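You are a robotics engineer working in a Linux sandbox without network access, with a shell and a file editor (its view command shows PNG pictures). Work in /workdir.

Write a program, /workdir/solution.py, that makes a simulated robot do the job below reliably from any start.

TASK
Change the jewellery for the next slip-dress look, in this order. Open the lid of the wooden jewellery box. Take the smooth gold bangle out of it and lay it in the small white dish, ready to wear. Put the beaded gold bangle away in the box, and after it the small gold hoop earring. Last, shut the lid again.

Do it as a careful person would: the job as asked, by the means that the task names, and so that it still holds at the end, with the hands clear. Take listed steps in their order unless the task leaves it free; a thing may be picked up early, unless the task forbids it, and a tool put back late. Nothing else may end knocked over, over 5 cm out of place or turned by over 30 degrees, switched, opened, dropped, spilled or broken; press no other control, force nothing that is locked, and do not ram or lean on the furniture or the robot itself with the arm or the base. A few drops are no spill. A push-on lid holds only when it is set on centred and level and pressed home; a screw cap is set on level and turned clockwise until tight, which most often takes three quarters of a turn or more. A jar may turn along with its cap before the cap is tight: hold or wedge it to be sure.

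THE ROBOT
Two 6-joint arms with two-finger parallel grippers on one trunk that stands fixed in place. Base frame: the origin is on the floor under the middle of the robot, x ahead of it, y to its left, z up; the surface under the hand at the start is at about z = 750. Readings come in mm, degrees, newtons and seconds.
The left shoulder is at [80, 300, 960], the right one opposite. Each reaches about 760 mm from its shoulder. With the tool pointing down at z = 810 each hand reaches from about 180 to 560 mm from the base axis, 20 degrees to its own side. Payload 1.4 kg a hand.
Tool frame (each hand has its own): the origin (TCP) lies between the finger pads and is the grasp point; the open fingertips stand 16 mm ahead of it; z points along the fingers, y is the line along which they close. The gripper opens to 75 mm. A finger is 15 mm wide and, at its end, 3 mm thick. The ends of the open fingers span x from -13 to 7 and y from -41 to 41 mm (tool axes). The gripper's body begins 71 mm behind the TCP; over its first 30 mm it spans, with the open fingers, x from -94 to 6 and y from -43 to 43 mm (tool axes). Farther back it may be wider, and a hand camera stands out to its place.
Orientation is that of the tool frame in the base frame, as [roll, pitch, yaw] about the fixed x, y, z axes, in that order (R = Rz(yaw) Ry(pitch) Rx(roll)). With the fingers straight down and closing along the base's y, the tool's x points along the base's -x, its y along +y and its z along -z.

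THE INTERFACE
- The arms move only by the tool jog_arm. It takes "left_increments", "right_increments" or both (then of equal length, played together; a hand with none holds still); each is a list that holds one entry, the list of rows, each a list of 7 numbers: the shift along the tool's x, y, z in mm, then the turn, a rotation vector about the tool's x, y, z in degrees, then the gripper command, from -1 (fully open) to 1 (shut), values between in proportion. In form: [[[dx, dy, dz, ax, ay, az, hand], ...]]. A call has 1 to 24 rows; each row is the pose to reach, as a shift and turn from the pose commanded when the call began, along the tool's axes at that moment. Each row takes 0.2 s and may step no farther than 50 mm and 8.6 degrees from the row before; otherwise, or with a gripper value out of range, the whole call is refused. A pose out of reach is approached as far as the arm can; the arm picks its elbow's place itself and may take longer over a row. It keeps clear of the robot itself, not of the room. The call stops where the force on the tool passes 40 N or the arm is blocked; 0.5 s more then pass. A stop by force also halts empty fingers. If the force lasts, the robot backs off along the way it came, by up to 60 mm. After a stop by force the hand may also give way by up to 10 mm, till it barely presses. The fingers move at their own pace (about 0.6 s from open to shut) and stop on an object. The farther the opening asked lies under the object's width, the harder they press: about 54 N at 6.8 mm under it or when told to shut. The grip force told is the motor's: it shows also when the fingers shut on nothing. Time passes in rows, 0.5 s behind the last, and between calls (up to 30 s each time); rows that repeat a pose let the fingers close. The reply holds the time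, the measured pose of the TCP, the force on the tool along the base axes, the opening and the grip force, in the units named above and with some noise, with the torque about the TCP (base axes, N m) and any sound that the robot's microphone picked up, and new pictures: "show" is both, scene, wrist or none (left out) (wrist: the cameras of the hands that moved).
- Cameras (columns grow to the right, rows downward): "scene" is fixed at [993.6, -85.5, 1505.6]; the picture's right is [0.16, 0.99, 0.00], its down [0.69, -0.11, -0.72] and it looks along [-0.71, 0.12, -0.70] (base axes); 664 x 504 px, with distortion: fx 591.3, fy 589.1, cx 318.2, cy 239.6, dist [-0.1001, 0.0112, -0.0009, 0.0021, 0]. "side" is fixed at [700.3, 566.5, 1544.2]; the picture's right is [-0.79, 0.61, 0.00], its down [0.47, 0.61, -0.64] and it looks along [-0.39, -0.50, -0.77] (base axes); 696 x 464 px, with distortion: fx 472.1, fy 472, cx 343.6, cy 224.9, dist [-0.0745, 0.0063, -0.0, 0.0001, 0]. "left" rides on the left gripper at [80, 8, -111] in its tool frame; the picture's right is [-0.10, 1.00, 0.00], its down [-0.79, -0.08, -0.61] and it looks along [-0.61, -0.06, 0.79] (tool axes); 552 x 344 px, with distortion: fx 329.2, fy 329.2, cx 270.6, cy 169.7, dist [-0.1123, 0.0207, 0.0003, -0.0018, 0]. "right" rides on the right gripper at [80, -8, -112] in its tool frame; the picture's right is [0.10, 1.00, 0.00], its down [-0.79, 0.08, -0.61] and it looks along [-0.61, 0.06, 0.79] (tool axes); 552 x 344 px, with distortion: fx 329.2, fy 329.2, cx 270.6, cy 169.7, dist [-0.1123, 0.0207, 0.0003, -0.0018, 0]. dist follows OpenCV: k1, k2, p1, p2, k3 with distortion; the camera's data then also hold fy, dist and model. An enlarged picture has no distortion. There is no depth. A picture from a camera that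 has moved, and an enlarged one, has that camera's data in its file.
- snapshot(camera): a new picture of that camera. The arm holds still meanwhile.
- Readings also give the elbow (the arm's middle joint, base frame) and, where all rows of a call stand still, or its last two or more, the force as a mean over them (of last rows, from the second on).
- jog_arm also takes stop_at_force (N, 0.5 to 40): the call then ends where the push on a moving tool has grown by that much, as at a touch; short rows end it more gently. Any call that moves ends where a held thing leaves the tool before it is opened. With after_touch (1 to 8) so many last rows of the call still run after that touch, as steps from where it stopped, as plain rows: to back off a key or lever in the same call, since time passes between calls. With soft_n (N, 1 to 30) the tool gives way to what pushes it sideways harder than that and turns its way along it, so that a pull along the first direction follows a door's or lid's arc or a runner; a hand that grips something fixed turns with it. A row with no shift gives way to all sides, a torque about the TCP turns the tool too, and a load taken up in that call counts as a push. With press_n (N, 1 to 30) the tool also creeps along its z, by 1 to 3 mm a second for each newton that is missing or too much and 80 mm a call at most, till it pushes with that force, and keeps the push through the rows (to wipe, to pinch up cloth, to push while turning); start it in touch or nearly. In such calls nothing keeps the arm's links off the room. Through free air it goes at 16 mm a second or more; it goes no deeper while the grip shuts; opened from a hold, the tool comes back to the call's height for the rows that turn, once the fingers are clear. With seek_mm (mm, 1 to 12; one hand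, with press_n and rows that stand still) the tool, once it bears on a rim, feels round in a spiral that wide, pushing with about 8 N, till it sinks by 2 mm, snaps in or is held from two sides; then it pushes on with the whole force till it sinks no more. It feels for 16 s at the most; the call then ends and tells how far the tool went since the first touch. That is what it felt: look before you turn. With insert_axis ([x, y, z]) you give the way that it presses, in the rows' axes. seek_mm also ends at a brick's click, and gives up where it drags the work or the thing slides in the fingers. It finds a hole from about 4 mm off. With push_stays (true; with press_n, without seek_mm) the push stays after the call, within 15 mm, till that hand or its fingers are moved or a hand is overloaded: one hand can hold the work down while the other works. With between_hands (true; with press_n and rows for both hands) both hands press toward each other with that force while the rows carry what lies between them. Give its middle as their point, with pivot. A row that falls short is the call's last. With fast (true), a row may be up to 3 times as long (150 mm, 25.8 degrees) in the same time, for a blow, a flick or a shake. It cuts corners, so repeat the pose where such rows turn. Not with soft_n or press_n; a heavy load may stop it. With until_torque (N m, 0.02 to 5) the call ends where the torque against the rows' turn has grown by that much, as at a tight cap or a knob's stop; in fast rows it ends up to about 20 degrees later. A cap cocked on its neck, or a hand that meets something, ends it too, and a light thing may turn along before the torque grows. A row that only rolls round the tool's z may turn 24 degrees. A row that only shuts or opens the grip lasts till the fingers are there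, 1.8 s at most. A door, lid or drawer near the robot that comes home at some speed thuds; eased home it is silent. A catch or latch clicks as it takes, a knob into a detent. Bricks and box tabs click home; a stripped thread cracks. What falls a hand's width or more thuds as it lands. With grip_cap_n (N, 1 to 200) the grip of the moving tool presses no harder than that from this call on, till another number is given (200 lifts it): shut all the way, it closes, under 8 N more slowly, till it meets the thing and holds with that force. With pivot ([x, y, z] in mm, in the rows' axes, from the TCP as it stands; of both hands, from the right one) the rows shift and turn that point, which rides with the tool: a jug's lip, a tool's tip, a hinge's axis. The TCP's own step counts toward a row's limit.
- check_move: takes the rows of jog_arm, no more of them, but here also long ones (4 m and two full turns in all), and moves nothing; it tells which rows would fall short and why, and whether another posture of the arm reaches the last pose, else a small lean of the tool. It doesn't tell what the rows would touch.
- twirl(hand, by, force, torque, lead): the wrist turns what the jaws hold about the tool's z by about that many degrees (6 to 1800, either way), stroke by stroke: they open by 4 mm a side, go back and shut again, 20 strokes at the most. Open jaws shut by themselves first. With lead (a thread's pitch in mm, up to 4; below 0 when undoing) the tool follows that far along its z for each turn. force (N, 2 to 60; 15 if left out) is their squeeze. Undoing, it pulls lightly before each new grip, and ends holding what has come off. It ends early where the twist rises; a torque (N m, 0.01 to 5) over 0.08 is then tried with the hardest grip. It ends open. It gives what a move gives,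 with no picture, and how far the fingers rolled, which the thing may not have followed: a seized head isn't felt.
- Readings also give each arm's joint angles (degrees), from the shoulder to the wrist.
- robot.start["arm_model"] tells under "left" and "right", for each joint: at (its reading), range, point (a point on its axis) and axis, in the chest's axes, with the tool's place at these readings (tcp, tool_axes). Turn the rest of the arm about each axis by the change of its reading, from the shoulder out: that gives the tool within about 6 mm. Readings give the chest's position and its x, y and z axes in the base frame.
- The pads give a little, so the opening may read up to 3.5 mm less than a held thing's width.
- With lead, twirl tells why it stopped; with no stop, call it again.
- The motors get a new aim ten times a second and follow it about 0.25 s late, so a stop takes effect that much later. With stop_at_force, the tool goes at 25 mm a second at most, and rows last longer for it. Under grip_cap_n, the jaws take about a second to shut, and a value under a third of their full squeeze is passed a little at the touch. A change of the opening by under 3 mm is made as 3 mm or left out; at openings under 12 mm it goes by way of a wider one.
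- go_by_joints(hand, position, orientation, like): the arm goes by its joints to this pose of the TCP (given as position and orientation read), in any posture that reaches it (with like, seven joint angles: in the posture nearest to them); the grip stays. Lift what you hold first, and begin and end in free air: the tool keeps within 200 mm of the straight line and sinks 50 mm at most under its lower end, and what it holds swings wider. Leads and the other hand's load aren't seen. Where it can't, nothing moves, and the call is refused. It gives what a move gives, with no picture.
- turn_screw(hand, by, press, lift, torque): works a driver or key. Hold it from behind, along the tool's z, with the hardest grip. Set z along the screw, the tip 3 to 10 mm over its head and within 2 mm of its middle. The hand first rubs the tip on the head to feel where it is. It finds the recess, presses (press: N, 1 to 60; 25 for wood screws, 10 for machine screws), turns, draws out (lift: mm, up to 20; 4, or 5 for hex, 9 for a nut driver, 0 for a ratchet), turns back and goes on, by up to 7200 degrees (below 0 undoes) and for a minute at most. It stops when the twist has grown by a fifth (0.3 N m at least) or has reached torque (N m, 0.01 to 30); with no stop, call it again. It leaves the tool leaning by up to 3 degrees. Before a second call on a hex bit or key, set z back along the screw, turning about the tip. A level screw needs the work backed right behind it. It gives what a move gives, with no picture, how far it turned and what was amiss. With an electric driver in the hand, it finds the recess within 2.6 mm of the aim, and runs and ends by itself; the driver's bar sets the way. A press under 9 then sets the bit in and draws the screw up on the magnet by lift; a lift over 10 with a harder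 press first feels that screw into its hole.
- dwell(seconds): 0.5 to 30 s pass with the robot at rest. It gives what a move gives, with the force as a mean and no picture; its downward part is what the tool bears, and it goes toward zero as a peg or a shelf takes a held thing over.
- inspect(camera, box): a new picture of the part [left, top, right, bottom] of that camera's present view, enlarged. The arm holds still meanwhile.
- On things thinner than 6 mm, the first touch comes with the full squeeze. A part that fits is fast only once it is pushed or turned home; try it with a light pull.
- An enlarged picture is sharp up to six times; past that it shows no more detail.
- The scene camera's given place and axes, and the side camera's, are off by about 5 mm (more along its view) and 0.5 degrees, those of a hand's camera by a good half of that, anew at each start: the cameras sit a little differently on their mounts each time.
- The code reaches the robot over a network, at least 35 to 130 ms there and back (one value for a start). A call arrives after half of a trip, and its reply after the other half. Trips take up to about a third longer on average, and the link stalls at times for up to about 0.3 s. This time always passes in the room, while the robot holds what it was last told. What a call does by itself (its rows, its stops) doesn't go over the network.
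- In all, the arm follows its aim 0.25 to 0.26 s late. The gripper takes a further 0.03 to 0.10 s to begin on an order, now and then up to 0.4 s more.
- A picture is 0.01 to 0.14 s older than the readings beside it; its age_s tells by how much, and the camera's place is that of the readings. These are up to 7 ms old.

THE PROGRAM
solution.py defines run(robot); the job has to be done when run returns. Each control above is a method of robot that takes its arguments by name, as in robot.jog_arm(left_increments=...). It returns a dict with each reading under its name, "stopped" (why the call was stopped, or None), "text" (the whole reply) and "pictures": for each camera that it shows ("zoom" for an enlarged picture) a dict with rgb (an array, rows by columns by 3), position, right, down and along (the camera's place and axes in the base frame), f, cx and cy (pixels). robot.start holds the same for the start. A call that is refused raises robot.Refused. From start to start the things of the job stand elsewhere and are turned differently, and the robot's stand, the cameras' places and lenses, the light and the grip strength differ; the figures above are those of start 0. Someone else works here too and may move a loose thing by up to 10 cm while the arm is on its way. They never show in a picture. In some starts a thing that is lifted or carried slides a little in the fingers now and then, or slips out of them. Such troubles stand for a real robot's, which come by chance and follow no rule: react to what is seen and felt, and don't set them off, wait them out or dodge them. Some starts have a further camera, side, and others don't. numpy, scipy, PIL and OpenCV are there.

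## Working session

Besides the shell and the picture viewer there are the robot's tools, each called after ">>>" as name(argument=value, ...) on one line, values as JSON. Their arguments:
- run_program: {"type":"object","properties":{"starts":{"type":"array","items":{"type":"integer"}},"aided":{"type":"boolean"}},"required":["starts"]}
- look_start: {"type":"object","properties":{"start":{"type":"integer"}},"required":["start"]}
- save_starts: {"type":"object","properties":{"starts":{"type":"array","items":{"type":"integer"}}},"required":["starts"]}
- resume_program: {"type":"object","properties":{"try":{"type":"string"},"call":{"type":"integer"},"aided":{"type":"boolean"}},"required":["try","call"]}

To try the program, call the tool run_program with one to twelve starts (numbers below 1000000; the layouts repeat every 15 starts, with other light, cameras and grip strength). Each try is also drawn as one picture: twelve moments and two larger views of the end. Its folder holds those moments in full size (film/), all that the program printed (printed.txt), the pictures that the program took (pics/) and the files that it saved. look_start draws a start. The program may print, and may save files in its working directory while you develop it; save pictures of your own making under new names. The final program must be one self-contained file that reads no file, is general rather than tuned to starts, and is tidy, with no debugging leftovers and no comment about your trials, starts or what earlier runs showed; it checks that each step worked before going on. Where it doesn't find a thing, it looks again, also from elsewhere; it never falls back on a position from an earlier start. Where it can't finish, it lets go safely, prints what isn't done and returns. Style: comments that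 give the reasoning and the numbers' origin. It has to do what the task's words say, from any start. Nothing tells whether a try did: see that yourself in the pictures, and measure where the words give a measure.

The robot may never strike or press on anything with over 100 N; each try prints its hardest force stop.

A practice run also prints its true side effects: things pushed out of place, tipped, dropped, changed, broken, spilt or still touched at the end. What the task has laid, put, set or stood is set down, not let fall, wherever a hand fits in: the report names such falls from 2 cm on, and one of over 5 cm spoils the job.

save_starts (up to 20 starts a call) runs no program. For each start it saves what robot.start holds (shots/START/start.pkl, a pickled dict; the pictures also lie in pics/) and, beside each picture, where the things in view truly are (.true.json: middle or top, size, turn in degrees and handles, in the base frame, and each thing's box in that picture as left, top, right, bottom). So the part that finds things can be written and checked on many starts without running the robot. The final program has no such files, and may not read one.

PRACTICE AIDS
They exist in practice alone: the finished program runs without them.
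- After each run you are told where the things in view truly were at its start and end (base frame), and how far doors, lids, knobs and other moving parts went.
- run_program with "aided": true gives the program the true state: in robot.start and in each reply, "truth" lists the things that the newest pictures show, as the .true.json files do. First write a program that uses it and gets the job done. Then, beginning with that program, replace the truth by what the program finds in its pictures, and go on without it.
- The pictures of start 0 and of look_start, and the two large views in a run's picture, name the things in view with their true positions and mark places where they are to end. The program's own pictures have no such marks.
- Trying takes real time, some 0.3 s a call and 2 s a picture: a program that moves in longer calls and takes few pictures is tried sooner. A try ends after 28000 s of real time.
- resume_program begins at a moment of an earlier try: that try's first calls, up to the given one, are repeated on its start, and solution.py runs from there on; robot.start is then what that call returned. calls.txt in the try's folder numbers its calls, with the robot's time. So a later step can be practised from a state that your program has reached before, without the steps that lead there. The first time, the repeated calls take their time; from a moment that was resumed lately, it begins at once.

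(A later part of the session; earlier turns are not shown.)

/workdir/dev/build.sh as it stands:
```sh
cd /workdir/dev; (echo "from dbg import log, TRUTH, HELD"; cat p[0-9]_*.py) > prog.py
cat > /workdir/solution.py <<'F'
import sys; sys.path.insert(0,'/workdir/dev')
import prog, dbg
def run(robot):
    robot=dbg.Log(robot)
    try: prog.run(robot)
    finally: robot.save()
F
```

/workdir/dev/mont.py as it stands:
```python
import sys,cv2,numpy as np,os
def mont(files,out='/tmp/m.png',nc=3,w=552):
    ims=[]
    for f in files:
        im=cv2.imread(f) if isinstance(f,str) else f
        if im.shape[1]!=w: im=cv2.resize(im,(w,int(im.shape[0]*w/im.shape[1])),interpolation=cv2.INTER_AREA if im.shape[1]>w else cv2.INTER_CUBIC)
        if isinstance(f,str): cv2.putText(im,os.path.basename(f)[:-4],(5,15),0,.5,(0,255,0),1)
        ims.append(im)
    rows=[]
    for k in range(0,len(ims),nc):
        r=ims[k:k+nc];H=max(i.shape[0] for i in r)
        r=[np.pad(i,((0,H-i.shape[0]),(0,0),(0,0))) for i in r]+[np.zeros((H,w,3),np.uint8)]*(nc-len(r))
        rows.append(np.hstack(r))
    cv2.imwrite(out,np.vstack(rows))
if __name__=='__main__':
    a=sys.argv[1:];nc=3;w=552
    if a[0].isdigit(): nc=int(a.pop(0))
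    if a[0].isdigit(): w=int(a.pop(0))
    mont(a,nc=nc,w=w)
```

>>> run_program(starts=[1200,2401,3602,4803,6004,7205,8406,9607,10808,12009])

```text
start 1200: the program ran to its end; ended at 278 s after 174 calls; force stops 0; side effects: none; picture: runs/033_start1200/film.png
truly, at the start (base frame, mm): jewellery box lid middle [479.0, -60.0, 804.0], turned to -0.0 degrees (shut 0.0, open 105.0); trinket dish top [350.0, 90.0, 754.0], turned -174.0 degrees; beaded bangle middle [414.0, 343.0, 755.0], turned -42.0 degrees; hoop earring middle [511.0, -277.0, 752.0], turned -162.0 degrees; notebook cover middle [440.0, -423.0, 757.0], turned to 0.0 degrees (shut 178.0, open 0.0); green pen middle [463.0, -514.0, 763.0], turned -1.0 degrees; trinket dish middle [350.0, 90.0, 759.0], turned -174.0 degrees; ribbon marker middle [305.0, -496.0, 733.0]; jewellery box middle [480.0, -60.0, 775.0], turned 0.0 degrees; open notebook middle [440.0, -575.0, 755.0], turned 0.0 degrees; scented candle middle [718.0, 297.0, 806.0], turned -40.0 degrees; soft leather tie belt middle [757.0, -362.0, 768.0], its own corners [[744.0, -378.0, 779.0], [769.0, -347.0, 776.0], [762.0, -343.0, 754.0], [737.0, -373.0, 754.0]], 8% lying open; scented candle middle [762.0, 392.0, 806.0], turned 0.0 degrees; round tray middle [775.0, 338.0, 757.0], turned 0.0 degrees; spiral notepad middle [713.0, 84.0, 754.0], turned -55.0 degrees; scented candle middle [815.0, 318.0, 800.0], turned -75.0 degrees
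truly, at the end (base frame, mm): jewellery box lid middle [480.0, -59.0, 804.0], turned to -0.0 degrees (shut 0.0, open 105.0); plain bangle middle [350.0, 91.0, 758.0], turned -56.0 degrees; trinket dish top [350.0, 90.0, 754.0], turned -174.0 degrees; beaded bangle middle [473.0, -37.0, 761.0], turned -58.0 degrees; jewellery box top [481.0, -59.0, 756.0], turned 2.0 degrees; hoop earring middle [474.0, -103.0, 758.0], turned -79.0 degrees; notebook cover middle [440.0, -423.0, 757.0], turned to 0.0 degrees (shut 178.0, open 0.0); ribbon marker middle [305.0, -496.0, 733.0]; trinket dish middle [350.0, 90.0, 759.0], turned -174.0 degrees; green pen middle [463.0, -514.0, 763.0], turned -1.0 degrees; jewellery box middle [481.0, -59.0, 775.0], turned 2.0 degrees; open notebook middle [440.0, -575.0, 755.0], turned 0.0 degrees; scented candle middle [718.0, 297.0, 806.0], turned -40.0 degrees; scented candle middle [762.0, 392.0, 806.0], turned 0.0 degrees
truly, parts that move: jewellery box lid turns from 0 (shut) to 105 (open) degrees: -0 at the start, -0 to 105 on the way, -0 at the end; notebook cover turns from 178 (shut) to 0 (open) degrees: 0 at the start, 0 to 0 on the way, 0 at the end

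start 2401: the program ran to its end; ended at 153 s after 93 calls; force stops 0; side effects: none; picture: runs/033_start2401/film.png
truly, at the start (base frame, mm): jewellery box lid middle [479.0, -60.0, 804.0], turned to -0.0 degrees (shut 0.0, open 105.0); trinket dish top [393.0, 125.0, 754.0], turned 92.0 degrees; beaded bangle middle [519.0, 329.0, 755.0], turned -58.0 degrees; hoop earring middle [446.0, -227.0, 752.0], turned 173.0 degrees; notebook cover middle [440.0, -423.0, 757.0], turned to 0.0 degrees (shut 178.0, open 0.0); trinket dish middle [393.0, 125.0, 759.0], turned 92.0 degrees; green pen middle [463.0, -514.0, 763.0], turned -1.0 degrees; ribbon marker middle [305.0, -496.0, 733.0]; jewellery box middle [480.0, -60.0, 775.0], turned 0.0 degrees; open notebook middle [440.0, -575.0, 755.0], turned 0.0 degrees; scented candle middle [718.0, 297.0, 806.0], turned -40.0 degrees; soft leather tie belt middle [757.0, -362.0, 768.0], its own corners [[744.0, -378.0, 779.0], [769.0, -347.0, 776.0], [762.0, -343.0, 754.0], [737.0, -373.0, 754.0]], 8% lying open; scented candle middle [762.0, 392.0, 806.0], turned 0.0 degrees; round tray middle [775.0, 338.0, 757.0], turned 0.0 degrees; spiral notepad middle [713.0, 84.0, 754.0], turned -55.0 degrees; scented candle middle [815.0, 318.0, 800.0], turned -75.0 degrees
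truly, at the end (base frame, mm): jewellery box lid middle [482.0, -57.0, 804.0], turned to -0.0 degrees (shut 0.0, open 105.0); trinket dish top [393.0, 125.0, 754.0], turned 92.0 degrees; beaded bangle middle [519.0, 329.0, 755.0], turned -58.0 degrees; hoop earring middle [446.0, -227.0, 752.0], turned 173.0 degrees; notebook cover middle [440.0, -423.0, 757.0], turned to 0.0 degrees (shut 178.0, open 0.0); trinket dish middle [393.0, 125.0, 759.0], turned 92.0 degrees; ribbon marker middle [305.0, -496.0, 733.0]; green pen middle [463.0, -514.0, 763.0], turned -1.0 degrees; jewellery box middle [483.0, -57.0, 775.0], turned -1.0 degrees; open notebook middle [440.0, -575.0, 755.0], turned 0.0 degrees; scented candle middle [718.0, 297.0, 806.0], turned -40.0 degrees
truly, parts that move: jewellery box lid turns from 0 (shut) to 105 (open) degrees: -0 at the start, -0 to -0 on the way, -0 at the end; notebook cover turns from 178 (shut) to 0 (open) degrees: 0 at the start, 0 to 0 on the way, 0 at the end
Trying again: the box isn't seen where it was
Not done, as the box is out of sight: open the lid; lay the smooth bangle in the dish; put the beaded bangle in the box; put the earring in the box; check the bangles; shut the lid.

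start 3602: the program ran to its end; ended at 280 s after 174 calls; force stops 0; side effects: none; picture: runs/033_start3602/film.png
truly, at the start (base frame, mm): jewellery box lid middle [429.0, -110.0, 804.0], turned to -0.0 degrees (shut 0.0, open 105.0); trinket dish top [329.0, 82.0, 754.0], turned -177.0 degrees; beaded bangle middle [343.0, 245.0, 755.0], turned 122.0 degrees; hoop earring middle [282.0, -322.0, 752.0], turned 89.0 degrees; notebook cover middle [390.0, -473.0, 757.0], turned to 0.0 degrees (shut 178.0, open 0.0); jewellery box middle [430.0, -110.0, 775.0], turned 0.0 degrees; trinket dish middle [329.0, 82.0, 759.0], turned -177.0 degrees; green pen middle [413.0, -564.0, 763.0], turned -1.0 degrees; scented candle middle [668.0, 247.0, 806.0], turned -40.0 degrees; ribbon marker middle [255.0, -546.0, 733.0]; scented candle middle [712.0, 342.0, 806.0], turned 0.0 degrees; open notebook middle [390.0, -625.0, 755.0], turned 0.0 degrees; soft leather tie belt middle [707.0, -412.0, 768.0], its own corners [[694.0, -428.0, 779.0], [719.0, -397.0, 776.0], [712.0, -393.0, 754.0], [687.0, -423.0, 754.0]], 8% lying open; round tray middle [725.0, 288.0, 757.0], turned 0.0 degrees; scented candle middle [765.0, 268.0, 800.0], turned -75.0 degrees; spiral notepad middle [663.0, 34.0, 754.0], turned -55.0 degrees
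truly, at the end (base frame, mm): jewellery box lid middle [428.0, -107.0, 804.0], turned to -0.0 degrees (shut 0.0, open 105.0); plain bangle middle [328.0, 87.0, 758.0], turned -31.0 degrees; trinket dish top [331.0, 85.0, 754.0], turned -178.0 degrees; beaded bangle middle [424.0, -84.0, 761.0], turned 131.0 degrees; jewellery box top [429.0, -107.0, 756.0], turned 1.0 degrees; hoop earring middle [418.0, -153.0, 758.0], turned -171.0 degrees; notebook cover middle [390.0, -473.0, 757.0], turned to 0.0 degrees (shut 178.0, open 0.0); jewellery box middle [429.0, -107.0, 775.0], turned 1.0 degrees; trinket dish middle [331.0, 85.0, 759.0], turned -178.0 degrees; green pen middle [413.0, -564.0, 763.0], turned -1.0 degrees; ribbon marker middle [255.0, -546.0, 733.0]; open notebook middle [390.0, -625.0, 755.0], turned 0.0 degrees; scented candle middle [668.0, 247.0, 806.0], turned -40.0 degrees; scented candle middle [712.0, 342.0, 806.0], turned 0.0 degrees; soft leather tie belt middle [707.0, -412.0, 768.0], its own corners [[694.0, -428.0, 779.0], [719.0, -397.0, 776.0], [712.0, -393.0, 754.0], [687.0, -423.0, 754.0]], 8% lying open; round tray middle [725.0, 288.0, 757.0], turned 0.0 degrees
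truly, parts that move: jewellery box lid turns from 0 (shut) to 105 (open) degrees: -0 at the start, -0 to 105 on the way, -0 at the end; notebook cover turns from 178 (shut) to 0 (open) degrees: 0 at the start, 0 to 0 on the way, 0 at the end

start 4803: the program ran to its end; ended at 261 s after 170 calls; force stops 0; side effects: none; picture: runs/033_start4803/film.png
truly, at the start (base frame, mm): jewellery box lid middle [479.0, -10.0, 804.0], turned to -0.0 degrees (shut 0.0, open 105.0); trinket dish top [439.0, 145.0, 754.0], turned 4.0 degrees; beaded bangle middle [410.0, 299.0, 755.0], turned 33.0 degrees; hoop earring middle [387.0, -201.0, 752.0], turned -95.0 degrees; notebook cover middle [440.0, -373.0, 757.0], turned to 0.0 degrees (shut 178.0, open 0.0); trinket dish middle [439.0, 145.0, 759.0], turned 4.0 degrees; green pen middle [463.0, -464.0, 763.0], turned -1.0 degrees; ribbon marker middle [305.0, -446.0, 733.0]; open notebook middle [440.0, -525.0, 755.0], turned 0.0 degrees; jewellery box middle [480.0, -10.0, 775.0], turned 0.0 degrees; scented candle middle [718.0, 347.0, 806.0], turned -40.0 degrees; soft leather tie belt middle [757.0, -312.0, 768.0], its own corners [[744.0, -328.0, 779.0], [769.0, -297.0, 776.0], [762.0, -293.0, 754.0], [737.0, -323.0, 754.0]], 8% lying open; spiral notepad middle [713.0, 134.0, 754.0], turned -55.0 degrees; round tray middle [775.0, 388.0, 757.0], turned 0.0 degrees; old swing tag middle [780.0, -480.0, 750.0], turned 15.0 degrees
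truly, at the end (base frame, mm): jewellery box lid middle [481.0, -7.0, 804.0], turned to -0.0 degrees (shut 0.0, open 105.0); plain bangle middle [439.0, 151.0, 759.0], turned -43.0 degrees; trinket dish top [440.0, 148.0, 754.0], turned 4.0 degrees; beaded bangle middle [474.0, 15.0, 761.0], turned 28.0 degrees; jewellery box top [482.0, -7.0, 756.0], turned 1.0 degrees; hoop earring middle [465.0, -52.0, 758.0], turned -111.0 degrees; notebook cover middle [440.0, -373.0, 757.0], turned to 0.0 degrees (shut 178.0, open 0.0); ribbon marker middle [305.0, -446.0, 733.0]; trinket dish middle [440.0, 148.0, 759.0], turned 4.0 degrees; green pen middle [463.0, -464.0, 763.0], turned -1.0 degrees; open notebook middle [440.0, -525.0, 755.0], turned 0.0 degrees; jewellery box middle [482.0, -7.0, 775.0], turned 1.0 degrees; scented candle middle [718.0, 347.0, 806.0], turned -40.0 degrees; spiral notepad middle [713.0, 134.0, 754.0], turned -55.0 degrees; soft leather tie belt middle [757.0, -312.0, 768.0], its own corners [[744.0, -328.0, 779.0], [769.0, -297.0, 776.0], [762.0, -293.0, 754.0], [737.0, -323.0, 754.0]], 8% lying open
truly, parts that move: jewellery box lid turns from 0 (shut) to 105 (open) degrees: -0 at the start, -0 to 105 on the way, -0 at the end; notebook cover turns from 178 (shut) to 0 (open) degrees: 0 at the start, 0 to 0 on the way, 0 at the end

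start 6004: the program ran to its end; ended at 279 s after 171 calls; force stops 0; side effects: none; picture: runs/033_start6004/film.png
truly, at the start (base frame, mm): jewellery box lid middle [479.0, -60.0, 804.0], turned to -0.0 degrees (shut 0.0, open 105.0); trinket dish top [484.0, 102.0, 754.0], turned 93.0 degrees; beaded bangle middle [451.0, 235.0, 755.0], turned -16.0 degrees; hoop earring middle [375.0, -238.0, 752.0], turned -23.0 degrees; notebook cover middle [440.0, -423.0, 757.0], turned to 0.0 degrees (shut 178.0, open 0.0); green pen middle [463.0, -514.0, 763.0], turned -1.0 degrees; trinket dish middle [484.0, 102.0, 759.0], turned 93.0 degrees; jewellery box middle [480.0, -60.0, 775.0], turned 0.0 degrees; open notebook middle [440.0, -575.0, 755.0], turned 0.0 degrees; scented candle middle [718.0, 297.0, 806.0], turned -40.0 degrees; soft leather tie belt middle [757.0, -362.0, 768.0], its own corners [[744.0, -378.0, 779.0], [769.0, -347.0, 776.0], [762.0, -343.0, 754.0], [737.0, -373.0, 754.0]], 8% lying open; scented candle middle [762.0, 392.0, 806.0], turned 0.0 degrees; round tray middle [775.0, 338.0, 757.0], turned 0.0 degrees; spiral notepad middle [713.0, 84.0, 754.0], turned -55.0 degrees; scented candle middle [815.0, 318.0, 800.0], turned -75.0 degrees
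truly, at the end (base frame, mm): jewellery box lid middle [480.0, -59.0, 804.0], turned to -0.0 degrees (shut 0.0, open 105.0); plain bangle middle [482.0, 102.0, 759.0], turned -44.0 degrees; trinket dish top [484.0, 102.0, 754.0], turned 93.0 degrees; beaded bangle middle [476.0, -37.0, 761.0], turned -18.0 degrees; jewellery box top [481.0, -59.0, 756.0], turned 1.0 degrees; hoop earring middle [472.0, -101.0, 758.0], turned -27.0 degrees; notebook cover middle [440.0, -423.0, 757.0], turned to 0.0 degrees (shut 178.0, open 0.0); ribbon marker middle [305.0, -496.0, 733.0]; green pen middle [463.0, -514.0, 763.0], turned -1.0 degrees; trinket dish middle [484.0, 102.0, 759.0], turned 93.0 degrees; jewellery box middle [481.0, -59.0, 775.0], turned 1.0 degrees; open notebook middle [440.0, -575.0, 755.0], turned 0.0 degrees; scented candle middle [718.0, 297.0, 806.0], turned -40.0 degrees; scented candle middle [762.0, 392.0, 806.0], turned 0.0 degrees; soft leather tie belt middle [757.0, -362.0, 768.0], its own corners [[744.0, -378.0, 779.0], [769.0, -347.0, 776.0], [762.0, -343.0, 754.0], [737.0, -373.0, 754.0]], 8% lying open
truly, parts that move: jewellery box lid turns from 0 (shut) to 105 (open) degrees: -0 at the start, -0 to 105 on the way, -0 at the end; notebook cover turns from 178 (shut) to 0 (open) degrees: 0 at the start, 0 to 0 on the way, 0 at the end

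start 7205: the program ran to its end; ended at 310 s after 188 calls; force stops 0; side effects: none; picture: runs/033_start7205/film.png
truly, at the start (base frame, mm): jewellery box lid middle [479.0, -60.0, 804.0], turned to -0.0 degrees (shut 0.0, open 105.0); trinket dish top [536.0, 148.0, 754.0], turned 34.0 degrees; beaded bangle middle [388.0, 269.0, 755.0], turned 125.0 degrees; hoop earring middle [494.0, -222.0, 752.0], turned 108.0 degrees; notebook cover middle [440.0, -423.0, 757.0], turned to 0.0 degrees (shut 178.0, open 0.0); trinket dish middle [536.0, 148.0, 759.0], turned 34.0 degrees; green pen middle [463.0, -514.0, 763.0], turned -1.0 degrees; ribbon marker middle [305.0, -496.0, 733.0]; jewellery box middle [480.0, -60.0, 775.0], turned 0.0 degrees; open notebook middle [440.0, -575.0, 755.0], turned 0.0 degrees; scented candle middle [718.0, 297.0, 806.0], turned -40.0 degrees; soft leather tie belt middle [757.0, -362.0, 768.0], its own corners [[744.0, -378.0, 779.0], [769.0, -347.0, 776.0], [762.0, -343.0, 754.0], [737.0, -373.0, 754.0]], 8% lying open; scented candle middle [762.0, 392.0, 806.0], turned 0.0 degrees; round tray middle [775.0, 338.0, 757.0], turned 0.0 degrees; spiral notepad middle [713.0, 84.0, 754.0], turned -55.0 degrees; scented candle middle [815.0, 318.0, 800.0], turned -75.0 degrees
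truly, at the end (base frame, mm): jewellery box lid middle [478.0, -59.0, 804.0], turned to -0.0 degrees (shut 0.0, open 105.0); plain bangle middle [533.0, 146.0, 759.0], turned 4.0 degrees; trinket dish top [536.0, 147.0, 754.0], turned 34.0 degrees; beaded bangle middle [474.0, -36.0, 761.0], turned 121.0 degrees; jewellery box top [479.0, -59.0, 756.0], turned 2.0 degrees; hoop earring middle [471.0, -106.0, 758.0], turned -170.0 degrees; notebook cover middle [440.0, -423.0, 757.0], turned to 0.0 degrees (shut 178.0, open 0.0); ribbon marker middle [305.0, -496.0, 733.0]; green pen middle [463.0, -514.0, 763.0], turned -1.0 degrees; trinket dish middle [536.0, 147.0, 759.0], turned 34.0 degrees; jewellery box middle [479.0, -59.0, 775.0], turned 2.0 degrees; open notebook middle [440.0, -575.0, 755.0], turned 0.0 degrees; scented candle middle [718.0, 297.0, 806.0], turned -40.0 degrees
truly, parts that move: jewellery box lid turns from 0 (shut) to 105 (open) degrees: -0 at the start, -0 to 105 on the way, -0 at the end; notebook cover turns from 178 (shut) to 0 (open) degrees: 0 at the start, 0 to 0 on the way, 0 at the end

start 8406: the program ran to its end; ended at 273 s after 174 calls; force stops 0; side effects: none; picture: runs/033_start8406/film.png
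truly, at the start (base frame, mm): jewellery box lid middle [479.0, -60.0, 804.0], turned to -0.0 degrees (shut 0.0, open 105.0); trinket dish top [489.0, 116.0, 754.0], turned -83.0 degrees; beaded bangle middle [419.0, 256.0, 755.0], turned -89.0 degrees; hoop earring middle [515.0, -261.0, 752.0], turned 55.0 degrees; notebook cover middle [440.0, -423.0, 757.0], turned to 0.0 degrees (shut 178.0, open 0.0); trinket dish middle [489.0, 116.0, 759.0], turned -83.0 degrees; green pen middle [463.0, -514.0, 763.0], turned -1.0 degrees; ribbon marker middle [305.0, -496.0, 733.0]; jewellery box middle [480.0, -60.0, 775.0], turned 0.0 degrees; open notebook middle [440.0, -575.0, 755.0], turned 0.0 degrees; scented candle middle [718.0, 297.0, 806.0], turned -40.0 degrees; soft leather tie belt middle [757.0, -362.0, 768.0], its own corners [[744.0, -378.0, 779.0], [769.0, -347.0, 776.0], [762.0, -343.0, 754.0], [737.0, -373.0, 754.0]], 8% lying open; scented candle middle [762.0, 392.0, 806.0], turned 0.0 degrees; round tray middle [775.0, 338.0, 757.0], turned 0.0 degrees; spiral notepad middle [713.0, 84.0, 754.0], turned -55.0 degrees; scented candle middle [815.0, 318.0, 800.0], turned -75.0 degrees
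truly, at the end (base frame, mm): jewellery box lid middle [476.0, -59.0, 804.0], turned to -0.0 degrees (shut 0.0, open 105.0); plain bangle middle [487.0, 118.0, 759.0], turned -43.0 degrees; trinket dish top [489.0, 116.0, 754.0], turned -83.0 degrees; beaded bangle middle [475.0, -41.0, 761.0], turned -74.0 degrees; jewellery box top [477.0, -59.0, 756.0], turned 2.0 degrees; hoop earring middle [468.0, -107.0, 758.0], turned 147.0 degrees; notebook cover middle [440.0, -423.0, 757.0], turned to 0.0 degrees (shut 178.0, open 0.0); ribbon marker middle [305.0, -496.0, 733.0]; green pen middle [463.0, -514.0, 763.0], turned -1.0 degrees; trinket dish middle [489.0, 116.0, 759.0], turned -83.0 degrees; jewellery box middle [477.0, -59.0, 775.0], turned 2.0 degrees; open notebook middle [440.0, -575.0, 755.0], turned 0.0 degrees; scented candle middle [718.0, 297.0, 806.0], turned -40.0 degrees; soft leather tie belt middle [757.0, -362.0, 768.0], its own corners [[744.0, -378.0, 779.0], [769.0, -347.0, 776.0], [762.0, -343.0, 754.0], [737.0, -373.0, 754.0]], 8% lying open
truly, parts that move: jewellery box lid turns from 0 (shut) to 105 (open) degrees: -0 at the start, -0 to 105 on the way, -0 at the end; notebook cover turns from 178 (shut) to 0 (open) degrees: 0 at the start, 0 to 0 on the way, 0 at the end

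start 9607: the program ran to its end; ended at 323 s after 200 calls; force stops 0; side effects: none; picture: runs/033_start9607/film.png
truly, at the start (base frame, mm): jewellery box lid middle [479.0, -60.0, 804.0], turned to -0.0 degrees (shut 0.0, open 105.0); trinket dish top [522.0, 150.0, 754.0], turned 154.0 degrees; beaded bangle middle [445.0, 343.0, 755.0], turned -54.0 degrees; hoop earring middle [589.0, -160.0, 752.0], turned 29.0 degrees; notebook cover middle [440.0, -423.0, 757.0], turned to 0.0 degrees (shut 178.0, open 0.0); trinket dish middle [522.0, 150.0, 759.0], turned 154.0 degrees; green pen middle [463.0, -514.0, 763.0], turned -1.0 degrees; ribbon marker middle [305.0, -496.0, 733.0]; jewellery box middle [480.0, -60.0, 775.0], turned 0.0 degrees; open notebook middle [440.0, -575.0, 755.0], turned 0.0 degrees; scented candle middle [718.0, 297.0, 806.0], turned -40.0 degrees; soft leather tie belt middle [757.0, -362.0, 768.0], its own corners [[744.0, -378.0, 779.0], [769.0, -347.0, 776.0], [762.0, -343.0, 754.0], [737.0, -373.0, 754.0]], 8% lying open; scented candle middle [762.0, 392.0, 806.0], turned 0.0 degrees; round tray middle [775.0, 338.0, 757.0], turned 0.0 degrees; spiral notepad middle [713.0, 84.0, 754.0], turned -55.0 degrees; scented candle middle [815.0, 318.0, 800.0], turned -75.0 degrees
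truly, at the end (base frame, mm): jewellery box lid middle [477.0, -58.0, 804.0], turned to -0.0 degrees (shut 0.0, open 105.0); plain bangle middle [521.0, 154.0, 759.0], turned -39.0 degrees; trinket dish top [523.0, 152.0, 754.0], turned 154.0 degrees; beaded bangle middle [474.0, -36.0, 761.0], turned -72.0 degrees; jewellery box top [478.0, -58.0, 756.0], turned -1.0 degrees; hoop earring middle [470.0, -104.0, 758.0], turned 107.0 degrees; notebook cover middle [440.0, -423.0, 757.0], turned to 0.0 degrees (shut 178.0, open 0.0); ribbon marker middle [305.0, -496.0, 733.0]; trinket dish middle [523.0, 152.0, 759.0], turned 154.0 degrees; green pen middle [463.0, -514.0, 763.0], turned -1.0 degrees; jewellery box middle [478.0, -58.0, 775.0], turned -1.0 degrees; open notebook middle [440.0, -575.0, 755.0], turned 0.0 degrees; scented candle middle [718.0, 297.0, 806.0], turned -40.0 degrees; scented candle middle [762.0, 392.0, 806.0], turned 0.0 degrees
truly, parts that move: jewellery box lid turns from 0 (shut) to 105 (open) degrees: -0 at the start, -0 to 104.2 on the way, -0 at the end; notebook cover turns from 178 (shut) to 0 (open) degrees: 0 at the start, 0 to 0 on the way, 0 at the end

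start 10808: the program ran to its end; ended at 345 s after 201 calls; force stops 0; side effects: none; picture: runs/033_start10808/film.png
truly, at the start (base frame, mm): jewellery box lid middle [479.0, -10.0, 804.0], turned to -0.0 degrees (shut 0.0, open 105.0); trinket dish top [407.0, 155.0, 754.0], turned -149.0 degrees; beaded bangle middle [565.0, 342.0, 755.0], turned -55.0 degrees; hoop earring middle [589.0, -186.0, 752.0], turned 22.0 degrees; notebook cover middle [440.0, -373.0, 757.0], turned to 0.0 degrees (shut 178.0, open 0.0); trinket dish middle [407.0, 155.0, 759.0], turned -149.0 degrees; green pen middle [463.0, -464.0, 763.0], turned -1.0 degrees; ribbon marker middle [305.0, -446.0, 733.0]; open notebook middle [440.0, -525.0, 755.0], turned 0.0 degrees; jewellery box middle [480.0, -10.0, 775.0], turned 0.0 degrees; scented candle middle [718.0, 347.0, 806.0], turned -40.0 degrees; soft leather tie belt middle [757.0, -312.0, 768.0], its own corners [[744.0, -328.0, 779.0], [769.0, -297.0, 776.0], [762.0, -293.0, 754.0], [737.0, -323.0, 754.0]], 8% lying open; spiral notepad middle [713.0, 134.0, 754.0], turned -55.0 degrees; scented candle middle [762.0, 442.0, 806.0], turned 0.0 degrees; round tray middle [775.0, 388.0, 757.0], turned 0.0 degrees; scented candle middle [815.0, 368.0, 800.0], turned -75.0 degrees
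truly, at the end (base frame, mm): jewellery box lid middle [479.0, -9.0, 804.0], turned to -0.0 degrees (shut 0.0, open 105.0); plain bangle middle [403.0, 154.0, 758.0], turned -3.0 degrees; trinket dish top [407.0, 154.0, 754.0], turned -149.0 degrees; beaded bangle middle [476.0, 13.0, 761.0], turned -71.0 degrees; jewellery box top [481.0, -9.0, 756.0], turned 1.0 degrees; hoop earring middle [476.0, -57.0, 758.0], turned 163.0 degrees; notebook cover middle [440.0, -373.0, 757.0], turned to 0.0 degrees (shut 178.0, open 0.0); ribbon marker middle [305.0, -446.0, 733.0]; trinket dish middle [407.0, 154.0, 759.0], turned -149.0 degrees; green pen middle [463.0, -464.0, 763.0], turned -1.0 degrees; open notebook middle [440.0, -525.0, 755.0], turned 0.0 degrees; jewellery box middle [481.0, -9.0, 775.0], turned 1.0 degrees; scented candle middle [718.0, 347.0, 806.0], turned -40.0 degrees; soft leather tie belt middle [757.0, -312.0, 768.0], its own corners [[744.0, -328.0, 779.0], [769.0, -297.0, 776.0], [762.0, -293.0, 754.0], [737.0, -323.0, 754.0]], 8% lying open
truly, parts that move: jewellery box lid turns from 0 (shut) to 105 (open) degrees: -0 at the start, -0 to 105 on the way, -0 at the end; notebook cover turns from 178 (shut) to 0 (open) degrees: 0 at the start, 0 to 0 on the way, 0 at the end
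Trying again: the right arm was stopped: the ring has slipped out

start 12009: the program ran to its end; ended at 283 s after 171 calls; force stops 0; side effects: none; picture: runs/033_start12009/film.png
truly, at the start (base frame, mm): jewellery box lid middle [479.0, -60.0, 804.0], turned to -0.0 degrees (shut 0.0, open 105.0); trinket dish top [396.0, 135.0, 754.0], turned -134.0 degrees; beaded bangle middle [446.0, 346.0, 755.0], turned 146.0 degrees; hoop earring middle [499.0, -218.0, 752.0], turned 155.0 degrees; notebook cover middle [440.0, -423.0, 757.0], turned to 0.0 degrees (shut 178.0, open 0.0); trinket dish middle [396.0, 135.0, 759.0], turned -134.0 degrees; green pen middle [463.0, -514.0, 763.0], turned -1.0 degrees; ribbon marker middle [305.0, -496.0, 733.0]; jewellery box middle [480.0, -60.0, 775.0], turned 0.0 degrees; open notebook middle [440.0, -575.0, 755.0], turned 0.0 degrees; scented candle middle [718.0, 297.0, 806.0], turned -40.0 degrees; soft leather tie belt middle [757.0, -362.0, 768.0], its own corners [[744.0, -378.0, 779.0], [769.0, -347.0, 776.0], [762.0, -343.0, 754.0], [737.0, -373.0, 754.0]], 8% lying open; scented candle middle [762.0, 392.0, 806.0], turned 0.0 degrees; round tray middle [775.0, 338.0, 757.0], turned 0.0 degrees; spiral notepad middle [713.0, 84.0, 754.0], turned -55.0 degrees; scented candle middle [815.0, 318.0, 800.0], turned -75.0 degrees
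truly, at the end (base frame, mm): jewellery box lid middle [479.0, -60.0, 804.0], turned to -0.0 degrees (shut 0.0, open 105.0); plain bangle middle [390.0, 134.0, 759.0], turned -5.0 degrees; trinket dish top [396.0, 135.0, 754.0], turned -135.0 degrees; beaded bangle middle [471.0, -38.0, 761.0], turned 149.0 degrees; jewellery box top [480.0, -60.0, 756.0], turned 1.0 degrees; hoop earring middle [470.0, -104.0, 758.0], turned -112.0 degrees; notebook cover middle [440.0, -423.0, 757.0], turned to 0.0 degrees (shut 178.0, open 0.0); trinket dish middle [396.0, 135.0, 759.0], turned -135.0 degrees; ribbon marker middle [305.0, -496.0, 733.0]; green pen middle [463.0, -514.0, 763.0], turned -1.0 degrees; jewellery box middle [480.0, -60.0, 775.0], turned 1.0 degrees; open notebook middle [440.0, -575.0, 755.0], turned 0.0 degrees; scented candle middle [718.0, 297.0, 806.0], turned -40.0 degrees
truly, parts that move: jewellery box lid turns from 0 (shut) to 105 (open) degrees: -0 at the start, -0 to 105 on the way, -0 at the end; notebook cover turns from 178 (shut) to 0 (open) degrees: 0 at the start, 0 to 0 on the way, 0 at the end
```

```bash
cd /workdir && ls runs/033_start2401/pics/*.png | wc -l; python dev/mont.py 5 320 $(ls runs/033_start2401/pics/*.png | tail -25)
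```

```text
35
```

View /tmp/m.png

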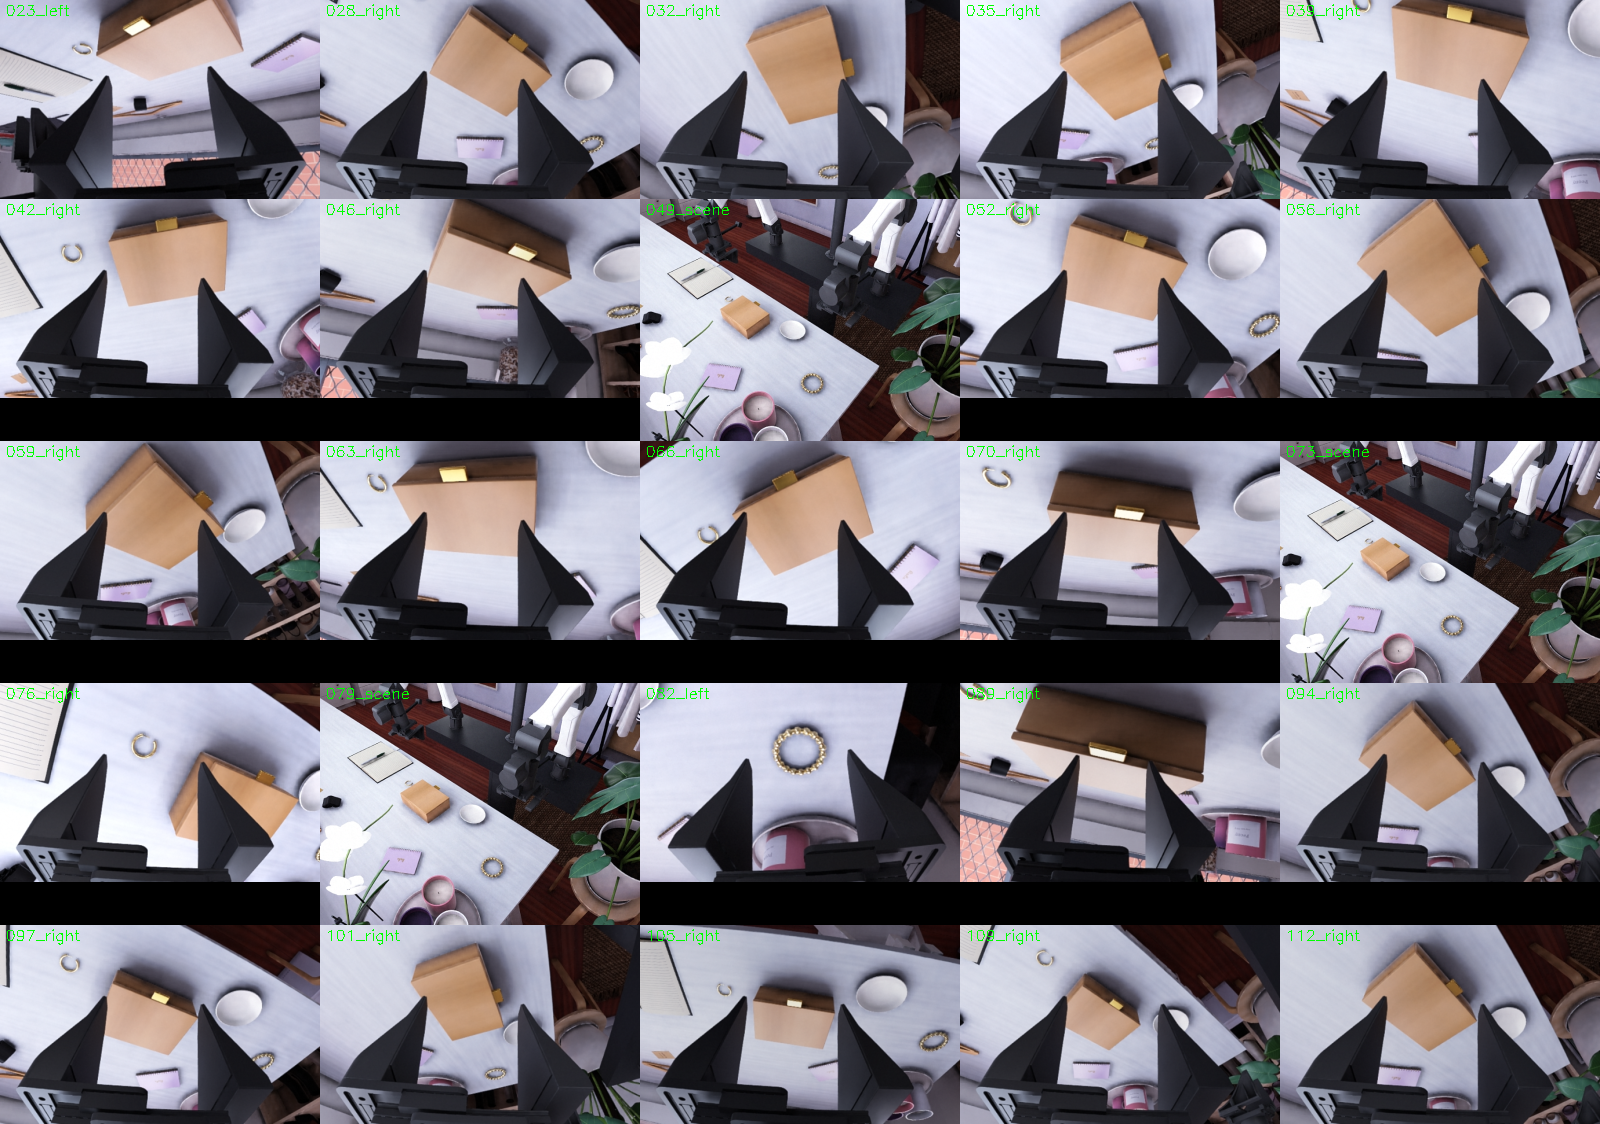

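```bash
cd /workdir && sh dev/build.sh
```

```text
(no output)
```

>>> run_program(starts=[2401], aided=true)

```text
start 2401: the program ran to its end; ended at 294 s after 155 calls; force stops 1, the hardest at 40 N; side effects: none; picture: runs/034_start2401/film.png
truly, at the start (base frame, mm): jewellery box lid middle [479.0, -60.0, 804.0], turned to -0.0 degrees (shut 0.0, open 105.0); trinket dish top [393.0, 125.0, 754.0], turned 92.0 degrees; beaded bangle middle [519.0, 329.0, 755.0], turned -58.0 degrees; hoop earring middle [446.0, -227.0, 752.0], turned 173.0 degrees; notebook cover middle [440.0, -423.0, 757.0], turned to 0.0 degrees (shut 178.0, open 0.0); trinket dish middle [393.0, 125.0, 759.0], turned 92.0 degrees; green pen middle [463.0, -514.0, 763.0], turned -1.0 degrees; ribbon marker middle [305.0, -496.0, 733.0]; jewellery box middle [480.0, -60.0, 775.0], turned 0.0 degrees; open notebook middle [440.0, -575.0, 755.0], turned 0.0 degrees; scented candle middle [718.0, 297.0, 806.0], turned -40.0 degrees; soft leather tie belt middle [757.0, -362.0, 768.0], its own corners [[744.0, -378.0, 779.0], [769.0, -347.0, 776.0], [762.0, -343.0, 754.0], [737.0, -373.0, 754.0]], 8% lying open; scented candle middle [762.0, 392.0, 806.0], turned 0.0 degrees; round tray middle [775.0, 338.0, 757.0], turned 0.0 degrees; spiral notepad middle [713.0, 84.0, 754.0], turned -55.0 degrees; scented candle middle [815.0, 318.0, 800.0], turned -75.0 degrees
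truly, at the end (base frame, mm): jewellery box lid middle [518.0, -62.0, 804.0], turned to -0.0 degrees (shut 0.0, open 105.0); trinket dish top [393.0, 125.0, 754.0], turned 92.0 degrees; beaded bangle middle [521.0, 165.0, 755.0], turned -82.0 degrees; jewellery box top [520.0, -62.0, 756.0], turned 0.0 degrees; hoop earring middle [446.0, -227.0, 752.0], turned 173.0 degrees; notebook cover middle [440.0, -423.0, 757.0], turned to 0.0 degrees (shut 178.0, open 0.0); trinket dish middle [393.0, 125.0, 759.0], turned 92.0 degrees; ribbon marker middle [305.0, -496.0, 733.0]; green pen middle [463.0, -514.0, 763.0], turned -1.0 degrees; jewellery box middle [520.0, -62.0, 775.0], turned 0.0 degrees; open notebook middle [440.0, -575.0, 755.0], turned 0.0 degrees; scented candle middle [718.0, 297.0, 806.0], turned -40.0 degrees; soft leather tie belt middle [757.0, -362.0, 768.0], its own corners [[744.0, -378.0, 779.0], [769.0, -347.0, 776.0], [762.0, -343.0, 754.0], [737.0, -373.0, 754.0]], 8% lying open
truly, parts that move: jewellery box lid turns from 0 (shut) to 105 (open) degrees: -0 at the start, -0 to -0 on the way, -0 at the end; notebook cover turns from 178 (shut) to 0 (open) degrees: 0 at the start, 0 to 0 on the way, 0 at the end
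Trying again: the right arm was stopped: stopped in row 15 (right hand): the force on the tool passed its limit at 40 N (the readings are from after the stop); the commanded pose is now the measured one
Trying again: the right arm was stopped: stopped in row 7 (right hand): the arm was blocked (hand on something outside); the commanded pose is now the measured one
Trying again: the box isn't seen where it was
Not done, as the box is out of sight: open the lid; lay the smooth bangle in the dish; put the beaded bangle in the box; put the earring in the box; check the bangles; shut the lid.
```

```bash
cd /workdir && grep "cal\|box" runs/034_start2401/log.txt | sed 's/  */ /g' | cut -c1-200 | head -14; echo; grep -h "cal " runs/03[12]*/log.txt runs/022*/log.txt | sed 's/  */ /g' | cut -c1-170 | head -28
```

```text
[19] cal left 6 [-4.7 -2.1 2.6] [492.6 -68.2 -0.4 0. -0. -1.3 -1.7 -2.2 -2.2 -1.7] ['0.98', '0.82', '0.92', '1.00', '1.00', '1.00']
[38] cal right 3 [ 1.9 2.6 -1.9] [609.7 -78.9 -2.5 -0. 0. -2.3 -1.4 1.7 7. -0. ] ['0.72', '0.50', '0.58', '0.33', '0.16', '0.64']
[84] box True [508.8 -84. 1.1 -1.5] [-100.8 -5.1 3.6 -1.5] (0.673469387755102, 129, 80) -0.0
[87] box False [508.8 -84. 1.1 -1.5] [0. 0. 0. 0.] (0.039473684210526314, 170, 76) -0.0
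[90] box True [509.1 -93.5 1. -3.2] [ 0.3 -9.5 -0.1 -1.7] (0.620253164556962, 167, 88) -0.0
[94] box False [509.1 -93.5 1. -3.2] [0. 0. 0. 0.] (0.4727272727272727, 165, 101) -0.0
[102] box True [542.8 -74.4 -8.3 3.2] [ 33.7 19.1 -9.4 -22.6] (0.5833333333333334, 159, 72) -0.0
[105] box False [542.8 -74.4 -8.3 3.2] [0. 0. 0. 0.] (0.028169014084507043, 175, 71) -0.0
[108] box False [542.8 -74.4 -8.3 3.2] [0. 0. 0. 0.] (0.5072463768115942, 151, 82) -0.0
[111] box False [542.8 -74.4 -8.3 3.2] [0. 0. 0. 0.] (0.10858835143139191, 208, 102) -0.0
[114] box False [542.8 -74.4 -8.3 3.2] [0. 0. 0. 0.] (0.3698630136986301, 164, 73) -0.0
[117] box True [539.8 -73.1 -9. 11.7] [-3. 1.3 -0.7 8.5] (0.6219512195121951, 154, 72) -0.0
[121] box False [539.8 -73.1 -9. 11.7] [0. 0. 0. 0.] (0.27979274611398963, 193, 95) -0.0
[121] SETBACK the box isn't seen where it was

[20] cal left 6 [ 1.8 0.7 -3.3] [467.4 -71.9 -0.8 0. -0. -0.6 -1. 2.5 -3.1 -0.6] ['0.95', '0.96', '0.95', '0.99', '0.88', '1.00']
[39] cal right 6 [ 0.8 1.8 -5.1] [484. -59. 0.4 0. -0. -1.3 -1.3 -0.7 -0.6 -3.7] ['0.94', '0.95', '0.93', '1.00', '0.94', '0.98']
[19] cal left 6 [-1. 0. -0.7] [499.4 -9.9 0.1 0. -0. -1.2 -1.8 -2.6 0.7 0.2] ['0.99', '0.95', '0.94', '0.98', '0.95', '0.97']
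[38] cal right 6 [-3.9 0.5 1.4] [471.9 -3.2 -0.1 0. -0. -0.7 -1.4 2.7 -0.5 1.5] ['0.99', '0.92', '0.91', '0.98', '0.93', '1.00']
[19] cal left 6 [ 0.5 -0.4 0.9] [479. -59.6 -0.1 0. -0. -0.6 -1.3 1.1 1.7 -0.4] ['0.93', '0.94', '0.93', '1.00', '1.00', '0.99']
[38] cal right 6 [-3. 2.1 2.3] [481.2 -56.7 1.6 -0. -0. -0.8 -1.6 0.6 -0.4 -0.9] ['0.96', '0.93', '0.88', '1.00', '0.95', '0.97']
[19] cal left 6 [-1.8 1.4 2.4] [476.6 -64.8 -0.3 0. -0. -1.3 -0.7 0.5 -0.5 0.3] ['0.86', '0.96', '0.95', '1.00', '0.89', '0.89']
[38] cal right 6 [-0. -0.3 0.7] [484. -70.3 -1.1 0. -0. -1.4 -0.9 -0.2 2.9 -4.4] ['0.94', '0.90', '0.94', '0.99', '0.94', '0.96']
[19] cal left 6 [ 1.3 -1.9 1.8] [499.2 -10.6 0.1 0. -0. -1.1 -2.3 -2.5 0.6 -0.1] ['0.91', '0.95', '0.93', '1.00', '0.91', '0.98']
[38] cal right 6 [-1.5 -0.4 2.5] [470. -4.2 0.3 0. -0. -0.6 -1.7 3. -0.6 0.8] ['0.94', '0.93', '0.94', '1.00', '0.95', '1.00']
[19] cal left 6 [-0.7 -1. 0. ] [497.4 -9.3 0.1 0. -0. -1.4 -1.8 -2.7 0.7 -0.2] ['0.90', '0.95', '0.95', '1.00', '0.95', '0.95']
[38] cal right 6 [ 2.1 -1.4 2. ] [471.7 -4.3 0.1 0. -0. -0.3 -1.8 3.1 -0.5 1.3] ['0.71', '0.94', '0.94', '0.99', '0.93', '1.00']
[13] cal left 6 [-0.6 -1. 3.2] [487.7 -64.1 -0.3 0. 0. -1.1 -1.6 -0.9 -0.5 1.1] ['0.88', '0.96', '0.91', '0.99', '0.96', '0.99']
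[26] cal right 6 [ 5.6 -2. 0.3] [480.5 -58.7 0.2 0. -0. -0.6 -2. 1.4 0.7 0.5] ['0.93', '0.93', '0.95', '1.00', '0.92', '0.97']
[13] cal left 6 [-1.8 1. 2.4] [478.2 -6.1 0.5 0. 0. -1. -1. 1.6 2.3 0.6] ['0.94', '0.93', '0.94', '1.00', '0.95', '0.99']
[26] cal right 6 [-0.7 0.1 0.6] [478.7 -7.9 0.3 0. 0. -1.1 -1.1 0.2 -0.6 -3.3] ['0.94', '0.95', '0.95', '1.00', '0.95', '1.00']
[13] cal left 6 [-1.8 0.1 5. ] [473.4 -63.7 -0.7 0. -0. -1.1 -1.2 1.4 -0.4 -0.2] ['0.94', '0.94', '0.94', '0.76', '0.74', '1.00']
[26] cal right 6 [-0.1 3.4 0.8] [488.5 -58.2 0.1 0.1 0. -1.3 -1.3 -1.1 0.8 3.3] ['0.94', '0.88', '0.95', '0.99', '0.90', '0.93']
[13] cal left 6 [-2.7 -2. 2.1] [479. -59.2 -0.3 0. -0. -0.8 -1.2 1.1 1.7 -0.7] ['0.95', '0.89', '0.93', '1.00', '1.00', '0.98']
[26] cal right 6 [ 0. -5.4 -1. ] [481.4 -55.5 0.5 0. -0. -1.1 -1.5 0.7 -0.6 0.2] ['0.95', '0.94', '0.94', '0.99', '0.94', '0.97']
[13] cal left 6 [ 0.9 -0.5 0.5] [450.9 -13.4 0.2 0. -0. -1.1 -2. -3. 0.2 0.8] ['0.90', '0.95', '0.93', '0.99', '0.82', '0.98']
[26] cal right 6 [-0.1 4.2 0.3] [429.3 -6.5 -0.4 0. -0. -0.8 -1.5 1.2 0.3 0.8] ['0.93', '0.86', '0.93', '0.98', '0.96', '0.99']
[13] cal left 6 [ 0.9 -0.5 0.8] [478.3 -64. -0.2 0. 0. -1.3 -0.7 0.1 -0.5 0.1] ['0.94', '0.95', '0.94', '1.00', '1.00', '1.00']
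[26] cal right 6 [-2.1 -1.7 3.4] [484.7 -70.8 -1.1 0. -0. -1. -1.5 0.2 3. -4.6] ['0.95', '0.95', '0.93', '0.99', '0.91', '0.99']
[13] cal left 6 [-6.1 2.2 4.9] [467.2 -73.9 -0.9 0. -0. -0.3 -1.3 2.2 -3.1 -0.4] ['0.96', '0.83', '0.93', '0.98', '0.91', '1.00']
[26] cal right 6 [-0.8 -1.9 0.9] [485.2 -59.2 0.3 0. -0. -1.2 -1.3 -0.7 -0.5 -3.6] ['0.93', '0.95', '0.92', '0.98', '0.89', '0.92']
[13] cal left 6 [ 2.9 -0.3 -2.5] [493.7 -69.7 -0.5 0. -0. -0.8 -2.1 -1.9 -2.1 -1.6] ['0.83', '0.94', '0.91', '1.00', '0.94', '0.86']
[26] cal right 6 [-1. -0.3 1.7] [467.2 -62.4 -1.5 0. -0. 0.3 -2.3 5.4 1.4 -1. ] ['0.87', '0.88', '0.85', '0.96', '0.93', '0.91']
```

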